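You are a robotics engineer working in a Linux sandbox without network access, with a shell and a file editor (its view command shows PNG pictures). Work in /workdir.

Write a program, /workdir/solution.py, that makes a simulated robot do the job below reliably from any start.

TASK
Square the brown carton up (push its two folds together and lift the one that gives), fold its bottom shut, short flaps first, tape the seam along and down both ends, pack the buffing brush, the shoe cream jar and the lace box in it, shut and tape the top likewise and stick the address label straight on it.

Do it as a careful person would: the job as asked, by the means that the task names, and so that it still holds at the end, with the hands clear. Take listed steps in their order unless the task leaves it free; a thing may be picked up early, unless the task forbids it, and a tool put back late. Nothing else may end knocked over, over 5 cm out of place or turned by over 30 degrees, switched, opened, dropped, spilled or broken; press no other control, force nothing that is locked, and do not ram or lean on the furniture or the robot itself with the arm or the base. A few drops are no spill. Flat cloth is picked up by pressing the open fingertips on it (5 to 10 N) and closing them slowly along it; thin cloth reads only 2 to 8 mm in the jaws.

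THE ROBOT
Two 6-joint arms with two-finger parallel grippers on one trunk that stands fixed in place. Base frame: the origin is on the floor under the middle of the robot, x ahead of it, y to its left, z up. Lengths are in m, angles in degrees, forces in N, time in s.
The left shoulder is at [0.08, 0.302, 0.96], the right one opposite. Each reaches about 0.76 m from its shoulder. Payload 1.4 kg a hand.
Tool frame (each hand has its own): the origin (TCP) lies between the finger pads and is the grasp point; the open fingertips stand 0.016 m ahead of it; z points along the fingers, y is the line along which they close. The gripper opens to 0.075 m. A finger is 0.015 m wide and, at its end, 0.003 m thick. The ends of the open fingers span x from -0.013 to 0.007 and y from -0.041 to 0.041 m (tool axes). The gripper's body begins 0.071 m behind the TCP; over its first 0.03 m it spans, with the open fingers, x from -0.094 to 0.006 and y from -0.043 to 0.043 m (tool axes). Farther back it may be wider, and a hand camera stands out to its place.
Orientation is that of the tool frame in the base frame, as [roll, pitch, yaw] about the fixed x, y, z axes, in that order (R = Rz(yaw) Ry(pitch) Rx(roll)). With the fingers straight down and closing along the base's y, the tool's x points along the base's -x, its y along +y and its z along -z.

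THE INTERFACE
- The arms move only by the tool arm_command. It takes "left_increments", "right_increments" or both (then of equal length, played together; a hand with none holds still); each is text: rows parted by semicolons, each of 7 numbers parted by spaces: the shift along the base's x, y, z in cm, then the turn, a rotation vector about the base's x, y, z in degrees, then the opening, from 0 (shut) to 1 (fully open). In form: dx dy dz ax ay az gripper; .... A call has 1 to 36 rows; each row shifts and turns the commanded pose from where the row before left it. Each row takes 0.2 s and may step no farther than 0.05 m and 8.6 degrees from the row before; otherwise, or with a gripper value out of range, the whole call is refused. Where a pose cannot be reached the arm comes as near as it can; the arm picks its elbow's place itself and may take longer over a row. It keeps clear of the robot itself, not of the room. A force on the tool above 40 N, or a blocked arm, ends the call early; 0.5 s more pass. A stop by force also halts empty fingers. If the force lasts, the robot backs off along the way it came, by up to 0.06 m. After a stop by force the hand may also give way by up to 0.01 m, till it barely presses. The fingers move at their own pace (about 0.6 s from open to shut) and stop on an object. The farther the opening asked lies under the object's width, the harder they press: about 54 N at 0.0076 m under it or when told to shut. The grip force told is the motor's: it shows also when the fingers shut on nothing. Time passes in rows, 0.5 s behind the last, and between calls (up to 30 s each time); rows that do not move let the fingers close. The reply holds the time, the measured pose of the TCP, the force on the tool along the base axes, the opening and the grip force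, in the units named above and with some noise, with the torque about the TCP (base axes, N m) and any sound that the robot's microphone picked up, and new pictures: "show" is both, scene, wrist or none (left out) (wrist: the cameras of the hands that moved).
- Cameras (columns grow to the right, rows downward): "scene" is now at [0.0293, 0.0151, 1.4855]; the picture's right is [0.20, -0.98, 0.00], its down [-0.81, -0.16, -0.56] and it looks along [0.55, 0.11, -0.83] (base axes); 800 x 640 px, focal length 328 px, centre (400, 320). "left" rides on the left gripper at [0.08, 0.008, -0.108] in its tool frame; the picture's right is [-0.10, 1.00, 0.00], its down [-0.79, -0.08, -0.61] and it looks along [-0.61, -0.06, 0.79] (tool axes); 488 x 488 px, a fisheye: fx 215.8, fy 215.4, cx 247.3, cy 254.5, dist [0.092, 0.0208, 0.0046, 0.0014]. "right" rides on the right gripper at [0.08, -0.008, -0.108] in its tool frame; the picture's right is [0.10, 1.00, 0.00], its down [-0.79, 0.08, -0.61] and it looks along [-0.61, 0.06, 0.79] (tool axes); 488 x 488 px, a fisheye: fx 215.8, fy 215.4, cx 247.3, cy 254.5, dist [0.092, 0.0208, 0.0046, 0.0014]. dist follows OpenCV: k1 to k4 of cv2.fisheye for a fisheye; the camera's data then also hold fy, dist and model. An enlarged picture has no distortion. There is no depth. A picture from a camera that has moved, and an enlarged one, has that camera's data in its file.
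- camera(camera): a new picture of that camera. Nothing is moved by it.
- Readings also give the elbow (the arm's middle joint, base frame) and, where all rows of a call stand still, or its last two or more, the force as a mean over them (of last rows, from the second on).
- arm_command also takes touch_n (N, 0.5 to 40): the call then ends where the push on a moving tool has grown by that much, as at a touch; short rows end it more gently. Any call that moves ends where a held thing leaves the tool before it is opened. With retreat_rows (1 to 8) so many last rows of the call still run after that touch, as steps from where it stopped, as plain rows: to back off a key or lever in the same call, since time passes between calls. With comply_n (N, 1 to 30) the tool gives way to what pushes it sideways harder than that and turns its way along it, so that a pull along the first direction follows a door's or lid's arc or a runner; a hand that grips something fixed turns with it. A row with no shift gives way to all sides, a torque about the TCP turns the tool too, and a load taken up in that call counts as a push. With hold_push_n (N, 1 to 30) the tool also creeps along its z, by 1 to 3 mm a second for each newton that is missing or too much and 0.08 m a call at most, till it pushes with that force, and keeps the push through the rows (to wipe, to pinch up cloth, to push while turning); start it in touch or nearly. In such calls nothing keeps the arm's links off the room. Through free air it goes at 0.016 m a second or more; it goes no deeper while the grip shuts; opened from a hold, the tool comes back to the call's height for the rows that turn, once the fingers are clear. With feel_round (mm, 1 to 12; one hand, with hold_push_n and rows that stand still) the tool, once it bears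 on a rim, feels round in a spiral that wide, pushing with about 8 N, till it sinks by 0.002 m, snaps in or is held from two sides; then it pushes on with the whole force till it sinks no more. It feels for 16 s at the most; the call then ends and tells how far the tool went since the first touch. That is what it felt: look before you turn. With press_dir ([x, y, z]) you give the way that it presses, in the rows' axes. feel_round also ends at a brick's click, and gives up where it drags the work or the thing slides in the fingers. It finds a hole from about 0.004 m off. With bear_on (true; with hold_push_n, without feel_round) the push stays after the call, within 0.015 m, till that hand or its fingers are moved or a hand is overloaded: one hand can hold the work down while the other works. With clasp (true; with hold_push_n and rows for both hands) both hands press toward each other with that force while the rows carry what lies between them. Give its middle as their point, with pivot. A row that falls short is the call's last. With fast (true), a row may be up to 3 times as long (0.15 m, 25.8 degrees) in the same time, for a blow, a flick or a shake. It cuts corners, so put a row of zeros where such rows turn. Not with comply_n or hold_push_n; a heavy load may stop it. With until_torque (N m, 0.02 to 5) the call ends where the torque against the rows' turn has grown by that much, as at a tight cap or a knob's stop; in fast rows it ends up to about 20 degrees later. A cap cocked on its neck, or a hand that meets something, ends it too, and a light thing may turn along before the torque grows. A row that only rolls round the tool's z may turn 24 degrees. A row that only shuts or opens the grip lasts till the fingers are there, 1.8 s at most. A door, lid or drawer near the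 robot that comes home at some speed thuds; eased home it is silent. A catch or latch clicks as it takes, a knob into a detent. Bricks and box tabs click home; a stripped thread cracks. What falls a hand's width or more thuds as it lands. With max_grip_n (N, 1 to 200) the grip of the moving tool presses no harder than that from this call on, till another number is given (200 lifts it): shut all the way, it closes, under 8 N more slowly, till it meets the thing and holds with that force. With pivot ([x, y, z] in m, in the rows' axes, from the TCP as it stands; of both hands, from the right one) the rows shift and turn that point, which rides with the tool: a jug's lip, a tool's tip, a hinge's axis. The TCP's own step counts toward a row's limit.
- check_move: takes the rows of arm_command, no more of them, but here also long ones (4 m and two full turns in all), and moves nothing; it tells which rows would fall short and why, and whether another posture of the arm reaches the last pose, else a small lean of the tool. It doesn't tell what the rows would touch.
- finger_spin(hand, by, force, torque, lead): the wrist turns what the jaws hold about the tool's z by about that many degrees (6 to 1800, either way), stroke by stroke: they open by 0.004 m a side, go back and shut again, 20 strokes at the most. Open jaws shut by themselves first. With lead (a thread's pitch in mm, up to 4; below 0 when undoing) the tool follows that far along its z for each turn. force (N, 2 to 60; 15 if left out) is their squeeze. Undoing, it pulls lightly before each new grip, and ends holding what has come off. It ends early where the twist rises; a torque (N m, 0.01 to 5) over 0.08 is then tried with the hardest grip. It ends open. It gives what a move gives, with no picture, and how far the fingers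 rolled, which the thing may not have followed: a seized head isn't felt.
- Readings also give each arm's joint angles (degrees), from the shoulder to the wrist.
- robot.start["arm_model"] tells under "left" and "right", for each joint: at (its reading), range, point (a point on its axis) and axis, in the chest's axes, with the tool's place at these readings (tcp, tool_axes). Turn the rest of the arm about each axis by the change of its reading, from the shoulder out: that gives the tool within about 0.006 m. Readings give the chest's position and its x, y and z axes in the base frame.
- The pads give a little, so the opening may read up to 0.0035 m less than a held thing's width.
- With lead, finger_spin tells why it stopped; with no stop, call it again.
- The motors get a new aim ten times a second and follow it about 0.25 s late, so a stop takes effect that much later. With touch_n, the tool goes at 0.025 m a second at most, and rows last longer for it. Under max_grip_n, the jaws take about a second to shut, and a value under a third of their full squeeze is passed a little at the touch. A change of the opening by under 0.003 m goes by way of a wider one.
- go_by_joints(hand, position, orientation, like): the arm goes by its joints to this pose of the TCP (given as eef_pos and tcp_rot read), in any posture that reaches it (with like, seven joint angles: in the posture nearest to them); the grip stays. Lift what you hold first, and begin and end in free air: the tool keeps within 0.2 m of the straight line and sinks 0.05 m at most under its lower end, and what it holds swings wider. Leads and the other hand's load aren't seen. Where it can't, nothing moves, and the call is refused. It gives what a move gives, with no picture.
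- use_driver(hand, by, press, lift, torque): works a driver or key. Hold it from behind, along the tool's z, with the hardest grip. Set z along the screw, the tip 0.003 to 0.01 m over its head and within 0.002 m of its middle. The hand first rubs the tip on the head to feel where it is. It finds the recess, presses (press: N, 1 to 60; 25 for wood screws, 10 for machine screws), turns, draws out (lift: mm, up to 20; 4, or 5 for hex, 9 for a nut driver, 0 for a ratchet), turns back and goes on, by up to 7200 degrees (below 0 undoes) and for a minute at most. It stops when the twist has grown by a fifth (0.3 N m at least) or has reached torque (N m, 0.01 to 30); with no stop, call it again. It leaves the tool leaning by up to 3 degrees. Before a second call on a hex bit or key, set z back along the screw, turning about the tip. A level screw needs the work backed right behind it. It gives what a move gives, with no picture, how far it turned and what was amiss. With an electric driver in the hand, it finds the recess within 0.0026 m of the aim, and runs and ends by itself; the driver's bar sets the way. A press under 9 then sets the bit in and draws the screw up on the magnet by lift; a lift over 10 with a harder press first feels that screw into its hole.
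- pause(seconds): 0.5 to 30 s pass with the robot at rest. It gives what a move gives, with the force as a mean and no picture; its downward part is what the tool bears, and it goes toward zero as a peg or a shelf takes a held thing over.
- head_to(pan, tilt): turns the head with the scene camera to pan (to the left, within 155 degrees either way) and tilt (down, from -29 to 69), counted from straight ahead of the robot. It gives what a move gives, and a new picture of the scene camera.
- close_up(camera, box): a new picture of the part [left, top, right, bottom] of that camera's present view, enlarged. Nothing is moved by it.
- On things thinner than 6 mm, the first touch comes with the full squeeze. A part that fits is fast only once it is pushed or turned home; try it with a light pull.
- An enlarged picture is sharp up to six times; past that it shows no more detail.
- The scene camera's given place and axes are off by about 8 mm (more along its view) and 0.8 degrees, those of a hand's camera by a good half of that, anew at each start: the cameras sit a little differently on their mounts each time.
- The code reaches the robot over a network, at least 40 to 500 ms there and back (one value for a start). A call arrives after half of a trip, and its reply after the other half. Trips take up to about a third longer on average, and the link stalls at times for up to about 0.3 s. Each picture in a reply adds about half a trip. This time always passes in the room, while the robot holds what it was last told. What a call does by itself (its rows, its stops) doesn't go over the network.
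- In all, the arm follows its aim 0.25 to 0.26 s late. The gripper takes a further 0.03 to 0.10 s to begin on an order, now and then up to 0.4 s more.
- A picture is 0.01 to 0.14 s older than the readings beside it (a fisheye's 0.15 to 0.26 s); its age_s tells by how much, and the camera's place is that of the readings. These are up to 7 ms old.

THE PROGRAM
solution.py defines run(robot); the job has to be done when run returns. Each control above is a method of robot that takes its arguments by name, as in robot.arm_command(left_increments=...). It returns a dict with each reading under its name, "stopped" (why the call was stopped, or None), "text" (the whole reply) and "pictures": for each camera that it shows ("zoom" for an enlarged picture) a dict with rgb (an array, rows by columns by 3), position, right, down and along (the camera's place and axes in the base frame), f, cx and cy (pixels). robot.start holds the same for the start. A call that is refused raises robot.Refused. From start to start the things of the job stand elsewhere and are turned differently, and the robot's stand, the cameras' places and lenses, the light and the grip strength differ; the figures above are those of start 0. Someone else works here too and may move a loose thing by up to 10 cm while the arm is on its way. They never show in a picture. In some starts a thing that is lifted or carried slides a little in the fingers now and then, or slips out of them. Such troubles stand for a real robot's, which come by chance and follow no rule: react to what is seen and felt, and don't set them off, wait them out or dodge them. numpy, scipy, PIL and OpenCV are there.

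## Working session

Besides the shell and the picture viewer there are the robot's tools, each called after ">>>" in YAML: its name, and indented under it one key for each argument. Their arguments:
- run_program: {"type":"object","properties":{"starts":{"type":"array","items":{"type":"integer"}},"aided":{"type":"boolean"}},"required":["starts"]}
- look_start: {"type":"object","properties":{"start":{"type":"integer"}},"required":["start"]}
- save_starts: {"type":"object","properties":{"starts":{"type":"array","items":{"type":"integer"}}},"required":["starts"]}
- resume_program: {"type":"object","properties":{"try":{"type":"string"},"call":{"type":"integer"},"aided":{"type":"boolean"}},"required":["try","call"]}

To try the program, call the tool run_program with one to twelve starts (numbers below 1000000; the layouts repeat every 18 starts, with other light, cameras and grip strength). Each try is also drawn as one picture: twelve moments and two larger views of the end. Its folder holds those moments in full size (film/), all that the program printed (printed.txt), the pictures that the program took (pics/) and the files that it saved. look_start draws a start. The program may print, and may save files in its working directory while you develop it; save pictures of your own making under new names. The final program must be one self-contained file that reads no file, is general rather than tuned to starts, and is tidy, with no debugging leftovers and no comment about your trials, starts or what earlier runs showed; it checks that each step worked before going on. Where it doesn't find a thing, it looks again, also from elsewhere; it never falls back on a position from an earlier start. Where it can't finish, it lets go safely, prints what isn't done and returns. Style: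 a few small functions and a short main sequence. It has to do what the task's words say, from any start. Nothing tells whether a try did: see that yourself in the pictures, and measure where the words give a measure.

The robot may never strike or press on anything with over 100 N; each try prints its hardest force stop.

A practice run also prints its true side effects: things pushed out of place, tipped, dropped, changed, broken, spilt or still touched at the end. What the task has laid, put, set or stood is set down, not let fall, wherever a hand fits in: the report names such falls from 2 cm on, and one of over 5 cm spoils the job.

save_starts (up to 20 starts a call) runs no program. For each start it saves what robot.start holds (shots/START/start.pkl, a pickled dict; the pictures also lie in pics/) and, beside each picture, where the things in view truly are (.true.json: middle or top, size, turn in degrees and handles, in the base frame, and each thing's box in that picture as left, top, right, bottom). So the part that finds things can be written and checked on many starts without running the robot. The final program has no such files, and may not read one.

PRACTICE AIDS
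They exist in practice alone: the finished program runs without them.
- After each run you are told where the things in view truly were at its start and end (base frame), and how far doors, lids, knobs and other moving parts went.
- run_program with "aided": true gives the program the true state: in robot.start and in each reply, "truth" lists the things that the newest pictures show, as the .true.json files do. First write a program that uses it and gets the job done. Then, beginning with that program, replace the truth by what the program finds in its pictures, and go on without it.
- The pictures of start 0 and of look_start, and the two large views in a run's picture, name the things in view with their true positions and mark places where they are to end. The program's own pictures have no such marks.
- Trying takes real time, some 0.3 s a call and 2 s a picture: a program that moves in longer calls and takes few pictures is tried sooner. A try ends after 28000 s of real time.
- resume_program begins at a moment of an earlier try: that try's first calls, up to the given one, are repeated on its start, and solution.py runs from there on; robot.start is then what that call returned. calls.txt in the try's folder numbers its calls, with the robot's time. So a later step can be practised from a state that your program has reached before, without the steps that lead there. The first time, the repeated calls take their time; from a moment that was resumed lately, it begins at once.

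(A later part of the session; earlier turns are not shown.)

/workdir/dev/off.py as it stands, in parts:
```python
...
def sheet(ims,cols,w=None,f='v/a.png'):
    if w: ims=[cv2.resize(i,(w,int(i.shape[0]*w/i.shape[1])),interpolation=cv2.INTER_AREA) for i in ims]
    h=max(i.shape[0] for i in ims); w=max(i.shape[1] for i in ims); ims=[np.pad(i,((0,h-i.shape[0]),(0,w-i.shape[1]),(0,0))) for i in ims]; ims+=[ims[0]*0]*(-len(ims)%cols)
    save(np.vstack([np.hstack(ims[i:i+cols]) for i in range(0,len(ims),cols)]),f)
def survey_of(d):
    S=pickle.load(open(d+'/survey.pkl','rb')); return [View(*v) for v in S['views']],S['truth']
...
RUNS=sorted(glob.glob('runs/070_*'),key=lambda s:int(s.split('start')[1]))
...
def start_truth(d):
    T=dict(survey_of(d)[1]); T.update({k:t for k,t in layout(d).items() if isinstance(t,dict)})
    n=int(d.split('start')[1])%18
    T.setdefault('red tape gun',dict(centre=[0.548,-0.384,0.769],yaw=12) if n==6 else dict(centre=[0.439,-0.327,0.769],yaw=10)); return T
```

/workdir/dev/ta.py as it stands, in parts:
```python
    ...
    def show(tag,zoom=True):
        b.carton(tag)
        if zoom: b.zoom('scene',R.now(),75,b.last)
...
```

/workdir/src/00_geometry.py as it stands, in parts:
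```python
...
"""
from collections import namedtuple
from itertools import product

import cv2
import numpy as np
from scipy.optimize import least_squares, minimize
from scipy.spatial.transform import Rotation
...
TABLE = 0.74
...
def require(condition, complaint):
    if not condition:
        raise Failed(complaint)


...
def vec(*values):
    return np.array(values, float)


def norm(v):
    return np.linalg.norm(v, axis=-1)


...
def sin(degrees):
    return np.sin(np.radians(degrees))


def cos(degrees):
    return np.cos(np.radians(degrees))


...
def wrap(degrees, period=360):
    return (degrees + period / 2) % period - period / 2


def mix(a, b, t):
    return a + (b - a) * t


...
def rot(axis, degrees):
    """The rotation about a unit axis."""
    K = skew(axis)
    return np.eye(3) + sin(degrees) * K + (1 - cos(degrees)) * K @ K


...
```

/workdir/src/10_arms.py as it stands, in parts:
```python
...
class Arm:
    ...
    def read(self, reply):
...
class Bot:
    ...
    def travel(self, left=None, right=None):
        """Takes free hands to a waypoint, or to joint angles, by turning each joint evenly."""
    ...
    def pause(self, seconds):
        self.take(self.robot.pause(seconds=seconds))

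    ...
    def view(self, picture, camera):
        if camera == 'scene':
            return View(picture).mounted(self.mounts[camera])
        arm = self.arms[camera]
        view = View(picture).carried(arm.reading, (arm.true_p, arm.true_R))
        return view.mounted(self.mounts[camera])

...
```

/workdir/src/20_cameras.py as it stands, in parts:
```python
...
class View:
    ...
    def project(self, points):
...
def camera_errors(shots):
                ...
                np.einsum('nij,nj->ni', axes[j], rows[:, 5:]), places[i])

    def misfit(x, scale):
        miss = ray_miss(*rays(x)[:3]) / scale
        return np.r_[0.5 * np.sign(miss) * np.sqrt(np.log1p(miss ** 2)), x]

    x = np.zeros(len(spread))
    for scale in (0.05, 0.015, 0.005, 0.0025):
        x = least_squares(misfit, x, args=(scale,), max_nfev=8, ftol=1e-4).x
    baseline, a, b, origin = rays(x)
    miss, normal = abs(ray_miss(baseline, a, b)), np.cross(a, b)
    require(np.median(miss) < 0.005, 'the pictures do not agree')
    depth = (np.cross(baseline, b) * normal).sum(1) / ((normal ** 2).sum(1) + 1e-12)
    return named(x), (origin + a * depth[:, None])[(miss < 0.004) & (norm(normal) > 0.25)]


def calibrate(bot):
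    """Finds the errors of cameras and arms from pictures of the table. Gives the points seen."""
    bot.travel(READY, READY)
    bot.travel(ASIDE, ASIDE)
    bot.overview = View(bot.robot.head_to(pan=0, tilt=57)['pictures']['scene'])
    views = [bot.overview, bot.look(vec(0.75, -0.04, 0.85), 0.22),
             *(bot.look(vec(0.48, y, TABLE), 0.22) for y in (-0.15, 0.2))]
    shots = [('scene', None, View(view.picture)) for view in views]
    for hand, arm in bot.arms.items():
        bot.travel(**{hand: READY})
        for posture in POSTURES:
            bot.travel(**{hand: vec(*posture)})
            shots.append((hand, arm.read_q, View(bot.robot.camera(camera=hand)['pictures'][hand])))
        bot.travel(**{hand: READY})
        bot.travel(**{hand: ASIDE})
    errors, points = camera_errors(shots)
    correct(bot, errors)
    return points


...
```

```bash
cd /workdir; for r in 036 040 041 044 045 047 048 063 066 067 069; do echo "#### $r"; sed -n '/^def run/,$p' runs/${r}_start14/solution.py | cut -c1-330; done 2>/dev/null
```

```text
#### 036
def run(robot):
    b=Bot(robot); resync(b)
    C,yaw=stand_pose(b); F=rot(Z,yaw); zh=C[2]+0.047
    def step(th,N=0,off=0):
        s=1; o=F@Y*s; t=np.radians(th); e=np.cos(t)*Z-o*np.sin(t); n=o*np.cos(t)+Z*np.sin(t)
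        return to(A(*C[:2],zh)+o*0.1117+e*0.06+n*(0.004+off),F@aim(s*np.interp(th,(120,160),(-5,35)),np.interp(th,(120,160),(70,70)),s*np.interp(th,(120,160),(0,35))),0,at=TIP,push=-Z*N)
    def go(*steps,**kw): b.go(list(steps),**kw)
    go(step(50,0,0.02),step(60),w=70)
    for most,wait in((135,0),(135,0),(135,15),(155,0),(165,0)):
        go(*[step(t,4) for t in np.linspace(75,most,5)],v=0.06); b.carton('most'); b.rep('',['left'])
        if wait: robot.pause(seconds=wait); b.carton('waited')
        go(*[step(t) for t in np.linspace(most,55,5)],v=0.08); b.carton('free')
#### 040
def run(robot):
    b=Bot(robot); resync(b); short(b,'left',stop=12); short(b,'right',stop=20); longs(b,(0.43,-0.06),27)
#### 041
def run(robot):
    import pickle
    b=Bot(robot); rng=np.random.default_rng(1); park(b); pic=b.cam(); leaf=A(b.truth['leaflet']['centre']); out=[]
    def keep(kind,pic): out.append(dict(kind=kind,pic=pic,r={k:v for k,v in b.r.items() if k not in('pictures','text','truth')}))
    keep('scene',pic); keep('scene',b.zoom('scene',leaf,110,pic)); keep('scene',b.zoom('scene',A(0.45,0,0.74),130,pic))
    for h,s in SIDE.items():
        a=b.arm[h]; poses=[]
        while len(poses)<26:
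            p=A(rng.uniform(0.3,0.5),s*rng.uniform(-0.08,0.3),rng.uniform(0.88,1.02))
            R=rot(Z,-s*rng.uniform(-30,110))@rot(Y,rng.uniform(10,90))@rot(X,rng.uniform(-180,180))@frame(X,-Z)
            cam=p+R@A(0.08,0,-0.108)
            if margin(h,p,R)<10 or unit(leaf-cam)@R@A(-0.61,0,0.79)<0.82 or (p+R@A(-0.044,0,-0.2))[0]<0.27: continue
            poses.append((p,R,ik(h,p,R)))
        while poses:
            i=min(range(len(poses)),key=lambda i:abs(poses[i][2]-a.q).max()); p,R,q=poses.pop(i)
            low=min(fk(h,a.q+(q-a.q)*t)[0][2] for t in np.linspace(0,1,9)); far=max(fk(h,a.q+(q-a.q)*t)[0][0] for t in np.linspace(0,1,9))
            if low<0.86 or far>0.56: continue
            travel(b,h,p,R); r=robot.camera(camera=h); b.r={**b.r,**r}; keep(h,r['pictures'][h])
        travel(b,h,A(0.3,0.33*s,0.97),DOWN)
    pickle.dump(dict(views=out,truth=b.truth,model=robot.start['arm_model']),open('cal.pkl','wb'))
    print(len(out),list(r))
#### 044
def run(robot):
    CAL.update(CAL14); b=Bot(robot); resync(b); b.cam(); print(b.truth.keys(),b.truth.get('inside'))
    short(b,'left'); short(b,'right'); longs(b,(0.43,-0.06),27)
#### 045
def run(robot):
    CAL.update(CAL14); b=Bot(robot); resync(b)
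    short(b,'left'); short(b,'right'); b.go(to(A(0.33,0.3,1.0),aim(-50,50))); deep(b,'right',1); deep(b,'left',-1); longs(b,(0.43,-0.06),27)
#### 047
def run(robot):
    CAL.update(CAL14); b=Bot(robot); resync(b)
    b.go(to(A(0.33,0.3,1.0),aim(-50,50),0,at=TIP),to(A(0.33,-0.3,1.0),aim(50,50),0,at=TIP)); deep(b,'right',1); longs(b,(0.42,-0.06),27)
#### 048
def run(robot):
    CAL.update(CAL14); b=Bot(robot); resync(b)
    b.go(to(A(0.33,0.3,1.0),aim(-50,50),0,at=TIP),to(A(0.33,-0.3,1.0),aim(50,50),0,at=TIP)); deep(b,'right',1); deep(b,'left',-1); longs(b,(0.43,-0.06),27)
#### 063
def run(robot):
    CAL.update(CAL14); b=Bot(robot); resync(b); b.truth.setdefault('red tape gun',dict(centre=[0.491,-0.479,0.769],yaw=-105,tilt=0))
    longs(b,(0.45,-0.11),42); c,yaw=stand_pose(b); b.rep()
    if b.truth['back bottom flap']['now']<88: return
    K=tape(b,c,yaw); print('TAPED')
    stow_gun(b,K,A(0.491,-0.479,0.769),-105)
    b.go(right=to(A(0.40,-0.38,0.95),aim(45,60),0,at=TIP),w=70)
    c,yaw=stand_pose(b); slide(b,c,yaw,(0.40,0),0)
    c,yaw=stand_pose(b); tip(b,c[:2],yaw,1,(0.40,0),0,shut=True)
    b.carton('k2'); print(b.truth['inside'],b.truth['brown carton'])
    tip(b,b.truth['inside']['top'][:2],0,2,(0.40,0),0,shut=True)
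#### 066
def run(robot):
    CAL.update(CAL14); b=Bot(robot); resync(b); park(b,w=60)
    for k,c,y in(('buffing brush',[0.359,0.426,0.757],-6),('shoe cream jar',[0.392,-0.531,0.761],0),('lace box',[0.405,0.299,0.752],126)): b.truth.setdefault(k,dict(centre=c,yaw=y,tilt=0))
    for name in PLACES: pack(b,name)
#### 067
def run(robot):
    CAL.update(CAL14); b=Bot(robot); resync(b); b.truth.setdefault('red tape gun',dict(centre=[0.498,-0.48,0.769],yaw=-105,tilt=0))
    crease(b,'left'); crease(b,'right'); deep(b,'left'); deep(b,'right'); b.carton('shorts')
    longs(b,(0.45,-0.11),42); c,yaw=stand_pose(b); b.rep()
    if b.truth['back top flap']['now']<88: return
    K=tape(b,c,yaw); print('TAPED')
    stow_gun(b,K,A(0.491,-0.479,0.769),-105); park(b,w=60); b.carton('end')
#### 069
def run(robot):
    CAL.update(CAL14); b=Bot(robot); park(b,w=60); b.cam(); t=b.truth['address label']; yaw=t['yaw']+90; F=rot(Z,yaw); c=A(t['centre']); e=c-F@X*0.044
    L=b.L; T=aim(yaw,38,-90)
    b.go(right=to(A(0.42,0.02,0.86),aim(60,40),1,at=(0,0,0)),w=60)
    def show(tag):
        b.rep(tag,['left']); b.zoom('scene',L.now()+X*0.03,55); print('    ',b.truth.get('address label'),L.gap); b.zoom('right',L.now()+L.R[:,2]*0.03,70)
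    L.use(TIP); travel(b,'left',e-F@X*0.05+Z*0.05,T,0.4); b.go(to(e-F@X*0.03)); b.settle('left'); b.go(to(e),v=0.05); b.settle('left',n=1); show('at')
    b.go(to(grip=0)); b.robot.pause(seconds=0.6); show('shut')
    b.go(to(e+Z*0.025+F@X*0.004),v=0.04); show('up25')
    b.go(to(e+Z*0.06+F@X*0.015),v=0.04); show('up60')
    b.go(to(e+Z*0.10+F@X*0.03),v=0.04); show('up100')
    b.go(to(e+Z*0.12-F@X*0.04),v=0.08); show('back')
    g=A(0.43,0.02,0.7535); G=rot(Z,-45); T=aim(-45,38,-90)
    b.go(to(g+Z*0.13,T),to(A(0.33,-0.14,0.83),aim(25,45))); b.settle('left',n=1); show('over')
    for h in(0.06,0.03,0.01,0.002): b.go(to(g+Z*h),v=0.05); show('h%d'%(h*1e3))
    b.go(to(grip=0.15)); show('open')
    b.go(to(g-G@X*0.03+Z*0.003),v=0.03); show('out')
    b.go(to(g-G@X*0.05+Z*0.08),v=0.08); show('away')
```

```bash
cd /workdir; cat > src/30_find.py <<'E'


# ---------------------------------------------------------------- finding things

def block(length, width, low, high, x=0, y=0):
    return np.array(list(product(x + length * vec(-0.5, 0, 0.5), y + width * vec(-0.5, 0, 0.5),
                                 (low, high))))


def disc(radius, low, high, x=0, y=0):
    return np.array([(x + radius * cos(a), y + radius * sin(a), z)
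                     for a in range(0, 360, 15) for z in (low, high)])


class Place(namedtuple('Place', 'x y yaw z', defaults=[0])):
    """Level axes on the table, or z above it."""

    @property
    def axes(self):
        return rot(Z, self.yaw)

    def placed(self, points):
        return vec(self.x, self.y, TABLE + self.z) + points @ self.axes.T

    def at(self, x=0, y=0, z=0):
        return self.placed(vec(x, y, z))

    def own(self, points):
        return (points - self.at()) @ self.axes

    def towards(self, other, t):
        return Place(*mix(vec(*self), vec(*other), t))

    def near(self, other, distance, degrees):
        return norm(self.own(other.at())[:2]) < distance and abs(self.yaw - other.yaw) < degrees


@dataclass(eq=False)
class Thing:
    name: str
    colour: str
    period: int         # it looks the same after a turn by so much
    parts: list         # convex, and all of that colour
    bulk: list          # blocks that hold all of it


FLAT = Thing('flat carton', 'card', 180, [block(0.254, 0.366, 0.004, 0.0125)],
             [block(0.254, 0.37, 0, 0.0125)])
BRUSH = Thing('buffing brush', 'card', 180, [block(0.117, 0.039, 0.018, 0.033)],
              [block(0.12, 0.042, 0, 0.034)])
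JAR = Thing('shoe cream jar', 'lid', 10, [disc(0.0255, 0.028, 0.041)],
            [block(0.048, 0.048, 0, 0.041)])
LACES = Thing('lace box', 'yellow', 180, [block(0.085, 0.045, 0, 0.024)],
              [block(0.085, 0.045, 0, 0.024)])
LABEL = Thing('address label', 'white', 180, [block(0.114, 0.076, 0.075, 0.075)],
              [block(0.118, 0.12, 0, 0.075, 0.026)])
GUN = Thing('tape gun', 'red', 360, [disc(0.0365, 0.0555, 0.0555, 0.037, 0.0095),
                                     block(0.128, 0.019, 0.014, 0.044, -0.086, -0.018)],
            [block(0.108, 0.108, 0, 0.058, 0.037, 0.0085), block(0.13, 0.024, 0, 0.046, -0.087, -0.018),
             block(0.08, 0.06, 0, 0.058, 0.115, -0.035)])
ROLL = disc(0.054, 0.007, 0.055, 0.037, 0.0085)

HALF_LENGTH, HALF_WIDTH = 0.1136, 0.0785        # of the carton's outside
LONG_HINGE, SHORT_HINGE, FLAP = 0.0765, 0.1117, 0.0765
OPEN_END, SHUT_END = 0.127, 0.055               # how far these are from the walls' middle
BOTTOM_UP, UPRIGHT = 0.1765, 0.1025             # how high the upper hinges then are


def lying(far_end, lean):
    """The carton on its side, open towards the robot, its short walls leaning to the left."""
    body = block(OPEN_END + far_end, 2 * HALF_LENGTH, 0, 2 * HALF_WIDTH, (far_end - OPEN_END) / 2)
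    return [body + np.outer(body[:, 2], vec(0, sin(lean), cos(lean) - 1)) - Y * HALF_WIDTH * sin(lean)]


def standing(hinge, *folds):
    """The standing carton with its near, far, right and left upper flap folded in so far."""
    parts = [block(2 * HALF_WIDTH, 2 * HALF_LENGTH, 0, hinge + 0.002)]
    for fold, turn in zip(folds, (0, 180, 90, 270)):
        out, half = (SHORT_HINGE, LONG_HINGE) if turn % 180 else (LONG_HINGE, SHORT_HINGE)
        flap = block(0.004, 2 * half, 0, FLAP) @ rot(Y, fold).T + vec(-out, 0, hinge)
        parts.append(flap @ rot(Z, turn).T)
    return parts


def table_blue(view):
    r, g, b = cv2.split(np.float32(view.rgb))
    bluish = (b > 1.15 * r) & (b > 1.02 * g) & (g > 1.05 * r) & (g > 40)
    require(bluish.sum() > 500, 'the table is not in view')
    return np.median(view.rgb[bluish], 0)


def filled(outlines, shape):
    mask = np.zeros(shape, np.uint8)
    for outline in outlines:
        cv2.fillConvexPoly(mask, cv2.convexHull(np.int32(outline * 16)), 1, shift=4)
    return mask


def climb(score, start, steps, rounds=5):
    """Goes uphill from the start, one number or two at a time, in ever shorter steps."""
    x, best = vec(*start), score(vec(*start))
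    single = np.diag(steps)[np.flatnonzero(steps)]
    moves = [*single, *(a + s * b for i, a in enumerate(single[:3]) for b in single[:i]
                        for s in (1, -1))]
    for scale in 0.5 ** np.arange(rounds):
        better = True
        while better:
            better = False
            for move, sign in product(moves, (scale, -scale)):
                while (value := score(x + sign * move)) > best:
                    x, best, better = x + sign * move, value, True
    return x


class Sight:
    """The colours in a view, with the table's blue as the measure of the light."""

    def __init__(self, view, blue=None):
        self.view = view
        blue = table_blue(view) if blue is None else blue
        rgb = cv2.GaussianBlur(view.rgb, (0, 0), 0.8)
        balanced = np.float32(rgb * vec(0.8, 1, 1.2) / blue)
        hue, sat, value = cv2.split(cv2.cvtColor(balanced, cv2.COLOR_RGB2HSV))
        hue = wrap(hue - 60) + 60
        table = (hue > 170) & (sat > 0.12) & (value > 0.4) & (rgb.min(2) < 225)
        white = (sat < 0.25) & (value > 1.4) & ~table
        card = (hue > 22) & (hue < 48) & (sat > 0.2) & (sat < 0.6) & (value > 0.25)
        tape = (hue > 20) & (hue < 42) & (sat > 0.58)
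        red = (abs(hue) < 11) & (sat > 0.35)
        masks = dict(table=table, white=white, card=card, tape=tape, red=red, carton=card | tape,
                     lid=(hue > 11) & (hue < 28) & (sat > 0.4),
                     yellow=(hue > 42) & (hue < 70) & (sat > 0.25) | white)
        self.masks = {name: np.float32(mask) for name, mask in masks.items()}

    def table_top(self):
        """A mask of the table top with all that is on it."""
        blue = cv2.erode(np.uint8(self.masks['table']), np.ones((7, 7)))
        patches = cv2.connectedComponents(blue)[1]
        sizes = np.bincount(patches[patches > 0], minlength=2)
        large = np.argwhere((sizes > 0.1 * sizes.max())[patches])[:, ::-1]
        require(len(large), 'the table is not in view')
        return np.float32(cv2.dilate(filled([large], blue.shape), np.ones((7, 7))))

    def from_above(self, image, height, cell=0.004):
        """An image redrawn as the plan of a level plane, and the place of each cell."""
        x, y = np.meshgrid(np.arange(0.1, 0.9, cell), np.arange(-0.75, 0.75, cell), indexing='ij')
        points = np.dstack([x, y, np.full_like(x, TABLE + height)])
        pixels = np.float32(self.view.project(points))
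        pixels[(points - self.view.position) @ self.view.axes[:, 2] < 0.02] = -1
        return cv2.remap(image, pixels, None, cv2.INTER_LINEAR), points

    def table_edges(self):
        """The x of the table's near edge and the y of its right and its left edge."""
        plan, points = self.from_above(self.table_top(), 0)
        x, y = points[plan > 0.5][:, :2].T
        beside = y[abs(x - 0.48) < 0.02]
        return x[abs(y) < 0.2].min() + 0.008, beside.min(), beside.max()

    def search(self, thing, around=None, cell=0.004):
        """Where the thing's outline best matches a patch of its colour that stands alone."""
        evidence = self.masks[thing.colour] * self.table_top() - 0.4 * self.masks['table']
        plan, points = self.from_above(evidence, np.mean([p[:, 2].max() for p in thing.parts]), cell)
        likely = 1 if around is None else norm(around.own(points)[..., :2]) < 0.2
        reach = int(norm(np.vstack(thing.parts)[:, :2]).max() / cell) + 6
        found = []
        for yaw in range(-thing.period // 2, thing.period // 2, 10):
            outlines = [(part @ rot(Z, yaw).T)[:, 1::-1] / cell + reach for part in thing.parts]
            inside = filled(outlines, (2 * reach + 1,) * 2)
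            rim = cv2.dilate(inside, np.ones((9, 9))) - cv2.dilate(inside, np.ones((3, 3)))
            kernel = inside / inside.sum() - 0.7 * rim / rim.sum()
            score = likely * cv2.filter2D(plan, -1, kernel, borderType=cv2.BORDER_CONSTANT)
            found.append((score.max(), Place(*points.reshape(-1, 3)[score.argmax(), :2], yaw)))
        return max(found)[1]

    def covered(self, image, parts):
        """The sum of an image over the outline of convex parts, and that outline's area."""
        outlines = [self.view.project(part) for part in parts]
        corners = np.vstack(outlines)
        low, high = np.int32(np.clip([corners.min(0), corners.max(0) + 2], 0, self.view.size))
        patch = image[low[1]:high[1], low[0]:high[0]]
        if not patch.size:
            return 0, 1
        mask = filled([outline - low for outline in outlines], patch.shape)
        area = cv2.countNonZero(mask)
        return cv2.mean(patch, mask)[0] * area, max(area, 1)

    def share(self, colour, parts):
        return np.divide(*self.covered(self.masks[colour], parts))

    def fit(self, colour, shape, start, steps, spread=np.inf):
        """The numbers for which a shape covers most of its colour and least of the table."""
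        evidence = self.masks[colour] - self.masks['table']
        weight = 0.004 * self.covered(evidence, shape(vec(*start)))[1]
        return climb(lambda x: (self.covered(evidence, shape(x))[0]
                                - weight * np.sum(((x - start) / spread) ** 2)), start, steps)

    def locate(self, thing, around=None):
        """The thing's place, or None if it doesn't show."""
        def shape(x):
            return [Place(*x).placed(part) for part in thing.parts]

        x = self.fit(thing.colour, shape, self.search(thing, around)[:3], (0.006, 0.006, 4))
        if self.share(thing.colour, shape(x)) < 0.65 or self.share('table', shape(x)) > 0.1:
            return None
        return Place(x[0], x[1], wrap(x[2], thing.period))
E
python3 - <<'E'
s=open('/workdir/src/00_geometry.py').read()
s=s.replace("from collections import namedtuple\n","from collections import namedtuple\nfrom dataclasses import dataclass\n").replace("least_squares, minimize","least_squares")
open('/workdir/src/00_geometry.py','w').write(s)
s=open('/workdir/src/20_cameras.py').read()
s=s.replace("""            bot.travel(**{hand: vec(*posture)})
""","""            bot.travel(**{hand: vec(*posture)})
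            bot.pause(0.5)
""")
open('/workdir/src/20_cameras.py','w').write(s)
E
cat > dev/tf.py <<'E'
exec(open('/workdir/dev/off.py').read())
ims=[]; names={FLAT.name:None,BRUSH.name:'buffing brush',JAR.name:'shoe cream jar',LACES.name:'lace box',LABEL.name:'address label',GUN.name:'red tape gun'}
for d in RUNS:
  V,T0=survey_of(d); T=start_truth(d); S=[Sight(v,table_blue(V[0])) for v in V]; print(np.round(S[1].table_edges(),3),np.round(S[0].table_edges(),3),end=' ')
  f=S[1].locate(FLAT); print([round(float(np.std(np.float32([V[1].rgb[int(w),int(u),0] for u,w in V[1].project(f.placed(np.array([(x,s*y,0.0125) for x in np.linspace(-0.012,0.012,7) for y in np.linspace(0.06,0.16,30)])))]))),1) for s in(-1,1)],[round(S[1].share('card',[f.placed(block(0.02,0.1,0.0125,0.0125,0,s*0.11))]),2) for s in(-1,1)],[round(S[1].share('card',[f.placed(block(0.04,0.04,0.0125,0.0125,-0.015,s*0.02))]),2) for s in(-1,1)])
  for ks in ((1,)*6,(1,3,2,3,3,2)):
    out=[]; t0=time.time()
    for th,k in zip((FLAT,BRUSH,JAR,LACES,LABEL,GUN),ks):
        if th is FLAT: continue
        pl=S[k].locate(th)
        if pl is None: out.append('NONE'); continue
        t=T[names[th.name]]; c,yaw=t['centre'],t['yaw']+90*(th is LABEL); P=[pl.placed(p) for p in th.parts]
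        if th in(LABEL,LACES): out.append('%s %3.0f %3.0f %3.0f %.2f %.2f'%(th.name[:2],(pl.x-c[0])*1e3,(pl.y-c[1])*1e3,wrap(pl.yaw-yaw,th.period)*(th is not JAR),S[k].share(th.colour,P),S[k].share('table',P)))
    print(d[-2:],' | '.join(out),end='   ')
  print()
E
python3 dev/tf.py
```

```text
[ 0.292 -0.542  0.726] [ 0.292 -0.542  0.726] [28.3, 5.1] [np.float64(0.92), np.float64(1.0)] [np.float64(0.53), np.float64(0.64)]
t0 la   2  17  -1 0.97 0.00 | ad   6  11  -0 0.95 0.00   t0 la   2  17  -1 0.98 0.00 | ad   6  12  -0 0.85 0.00   
[ 0.248 -0.658  0.63 ] [ 0.248 -0.654  0.63 ] [15.7, 3.1] [np.float64(1.0), np.float64(1.0)] [np.float64(0.5), np.float64(0.78)]
t1 la   2  12   0 0.99 0.00 | ad   7  13   3 0.99 0.00   t1 la   2  12   0 0.98 0.00 | ad   6  13   0 0.97 0.00   
[ 0.296 -0.594  0.686] [ 0.296 -0.594  0.686] [17.7, 3.2] [np.float64(0.99), np.float64(1.0)] [np.float64(0.57), np.float64(0.64)]
t3 la   6  22   1 0.98 0.00 | ad   8  17   0 0.99 0.00   t3 la   5  21   0 1.00 0.00 | ad   8  16   1 0.95 0.00   
[ 0.296 -0.698  0.586] [ 0.296 -0.69   0.59 ] [19.0, 3.6] [np.float64(1.0), np.float64(1.0)] [np.float64(0.41), np.float64(0.83)]
t6 la  10  23  -1 0.93 0.00 | ad  14  17   0 0.96 0.00   t6 la  10  23  -1 0.96 0.00 | ad   3  14   2 0.78 0.00   
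[ 0.2   -0.594  0.666] [ 0.2   -0.59   0.662] [21.1, 3.7] [np.float64(0.99), np.float64(1.0)] [np.float64(0.58), np.float64(0.72)]
t7 la 401 -445   2 0.99 0.00 | ad   3   4  -0 1.00 0.00   t7 NONE | ad   3   4  -1 0.94 0.00   
[ 0.188 -0.69   0.554] [ 0.188 -0.686  0.558] [21.0, 3.3] [np.float64(1.0), np.float64(1.0)] [np.float64(0.57), np.float64(0.73)]
10 la  -8   0   1 0.87 0.01 | ad  -8  -2  -1 0.98 0.00   10 la  -8   0  -1 0.96 0.00 | ad  -8  -2  -0 0.94 0.00   
[ 0.196 -0.642  0.614] [ 0.196 -0.638  0.61 ] [29.7, 3.7] [np.float64(1.0), np.float64(1.0)] [np.float64(0.55), np.float64(0.71)]
12 la  -1   5   0 0.96 0.00 | ad   2   3  -2 0.92 0.03   12 la  -1   5  -0 0.97 0.00 | ad   1   4  -0 0.84 0.06   
[ 0.192 -0.69   0.562] [ 0.192 -0.686  0.566] [30.6, 3.5] [np.float64(0.97), np.float64(1.0)] [np.float64(0.53), np.float64(0.71)]
13 la  -5   5   1 0.97 0.00 | ad  -3   3  -0 0.87 0.00   13 la  -5   5   0 1.00 0.00 | ad  -3   3   0 0.84 0.00   
[ 0.296 -0.726  0.518] [ 0.296 -0.73   0.522] [21.4, 3.8] [np.float64(1.0), np.float64(1.0)] [np.float64(0.55), np.float64(0.74)]
14 la   3  12   1 0.98 0.00 | ad   4  10  -0 1.00 0.00   14 la   3  12   0 0.99 0.00 | ad   4  11  -0 0.96 0.00   
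[ 0.288 -0.586  0.674] [ 0.288 -0.586  0.674] [17.1, 3.0] [np.float64(1.0), np.float64(1.0)] [np.float64(0.51), np.float64(0.78)]
15 la  -6  12   2 0.94 0.01 | ad  -4  12   1 1.00 0.00   15 la  -7  12   0 0.97 0.00 | ad  -5  11   0 0.99 0.00   
[ 0.244 -0.682  0.558] [ 0.244 -0.69   0.558] [19.8, 2.8] [np.float64(1.0), np.float64(1.0)] [np.float64(0.55), np.float64(0.73)]
16 la  -3   2  -0 0.96 0.00 | ad  -3   1   0 0.99 0.00   16 la  -4   2  -0 0.99 0.00 | ad  -3   1   0 0.95 0.00   
[ 0.244 -0.638  0.614] [ 0.244 -0.634  0.618] [24.8, 3.1] [np.float64(0.99), np.float64(1.0)] [np.float64(0.55), np.float64(0.72)]
17 la  -2   8   0 0.94 0.00 | ad  -1   8   0 0.99 0.00   17 la  -3   8   0 0.99 0.00 | ad  -1   8   0 0.93 0.00   
```

```bash
cd /workdir; cat > /tmp/a.py <<'E'
exec(open('/workdir/dev/off.py').read())
ims=[]
for d in (RUNS[4],RUNS[3],RUNS[6]):
    V,T0=survey_of(d); S=Sight(V[3],table_blue(V[0])); print(S.search(LACES))
    ims+=[V[3].rgb,np.uint8(np.dstack([S.masks[a] for a in('yellow','white','table')])*255)]
sheet(ims,2,600)
V,T0=survey_of(RUNS[4]); t=start_truth(RUNS[4])['lace box']; u,w=np.int32(V[3].project(vec(*t['centre'][:2],0.764))); print(V[3].rgb[w-20:w+21:10,u-20:u+21:10].reshape(-1,3).T,table_blue(V[0]))
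E
python3 /tmp/a.py
```

```text
Place(x=np.float64(0.28400000000000014), y=np.float64(0.382000000000001), yaw=10, z=0)
Place(x=np.float64(0.5400000000000004), y=np.float64(0.374000000000001), yaw=-20, z=0)
Place(x=np.float64(0.27600000000000013), y=np.float64(0.350000000000001), yaw=-80, z=0)
[[223 248 250 183 246 214 244 244 173 244 234 240 178 238 240 231 234 173 153 232 230 231 229 233 228]
 [212 231 235 181 229 203 226 229 171 228 216 219 171 217 219 212 212 165 151 210 208 207 206 213 204]
 [195 195 201 182 190 182 184 196 170 193 181 171 158 170 173 172 160 147 148 158 155 153 155 171 150]] [ 83. 105. 130.]
```

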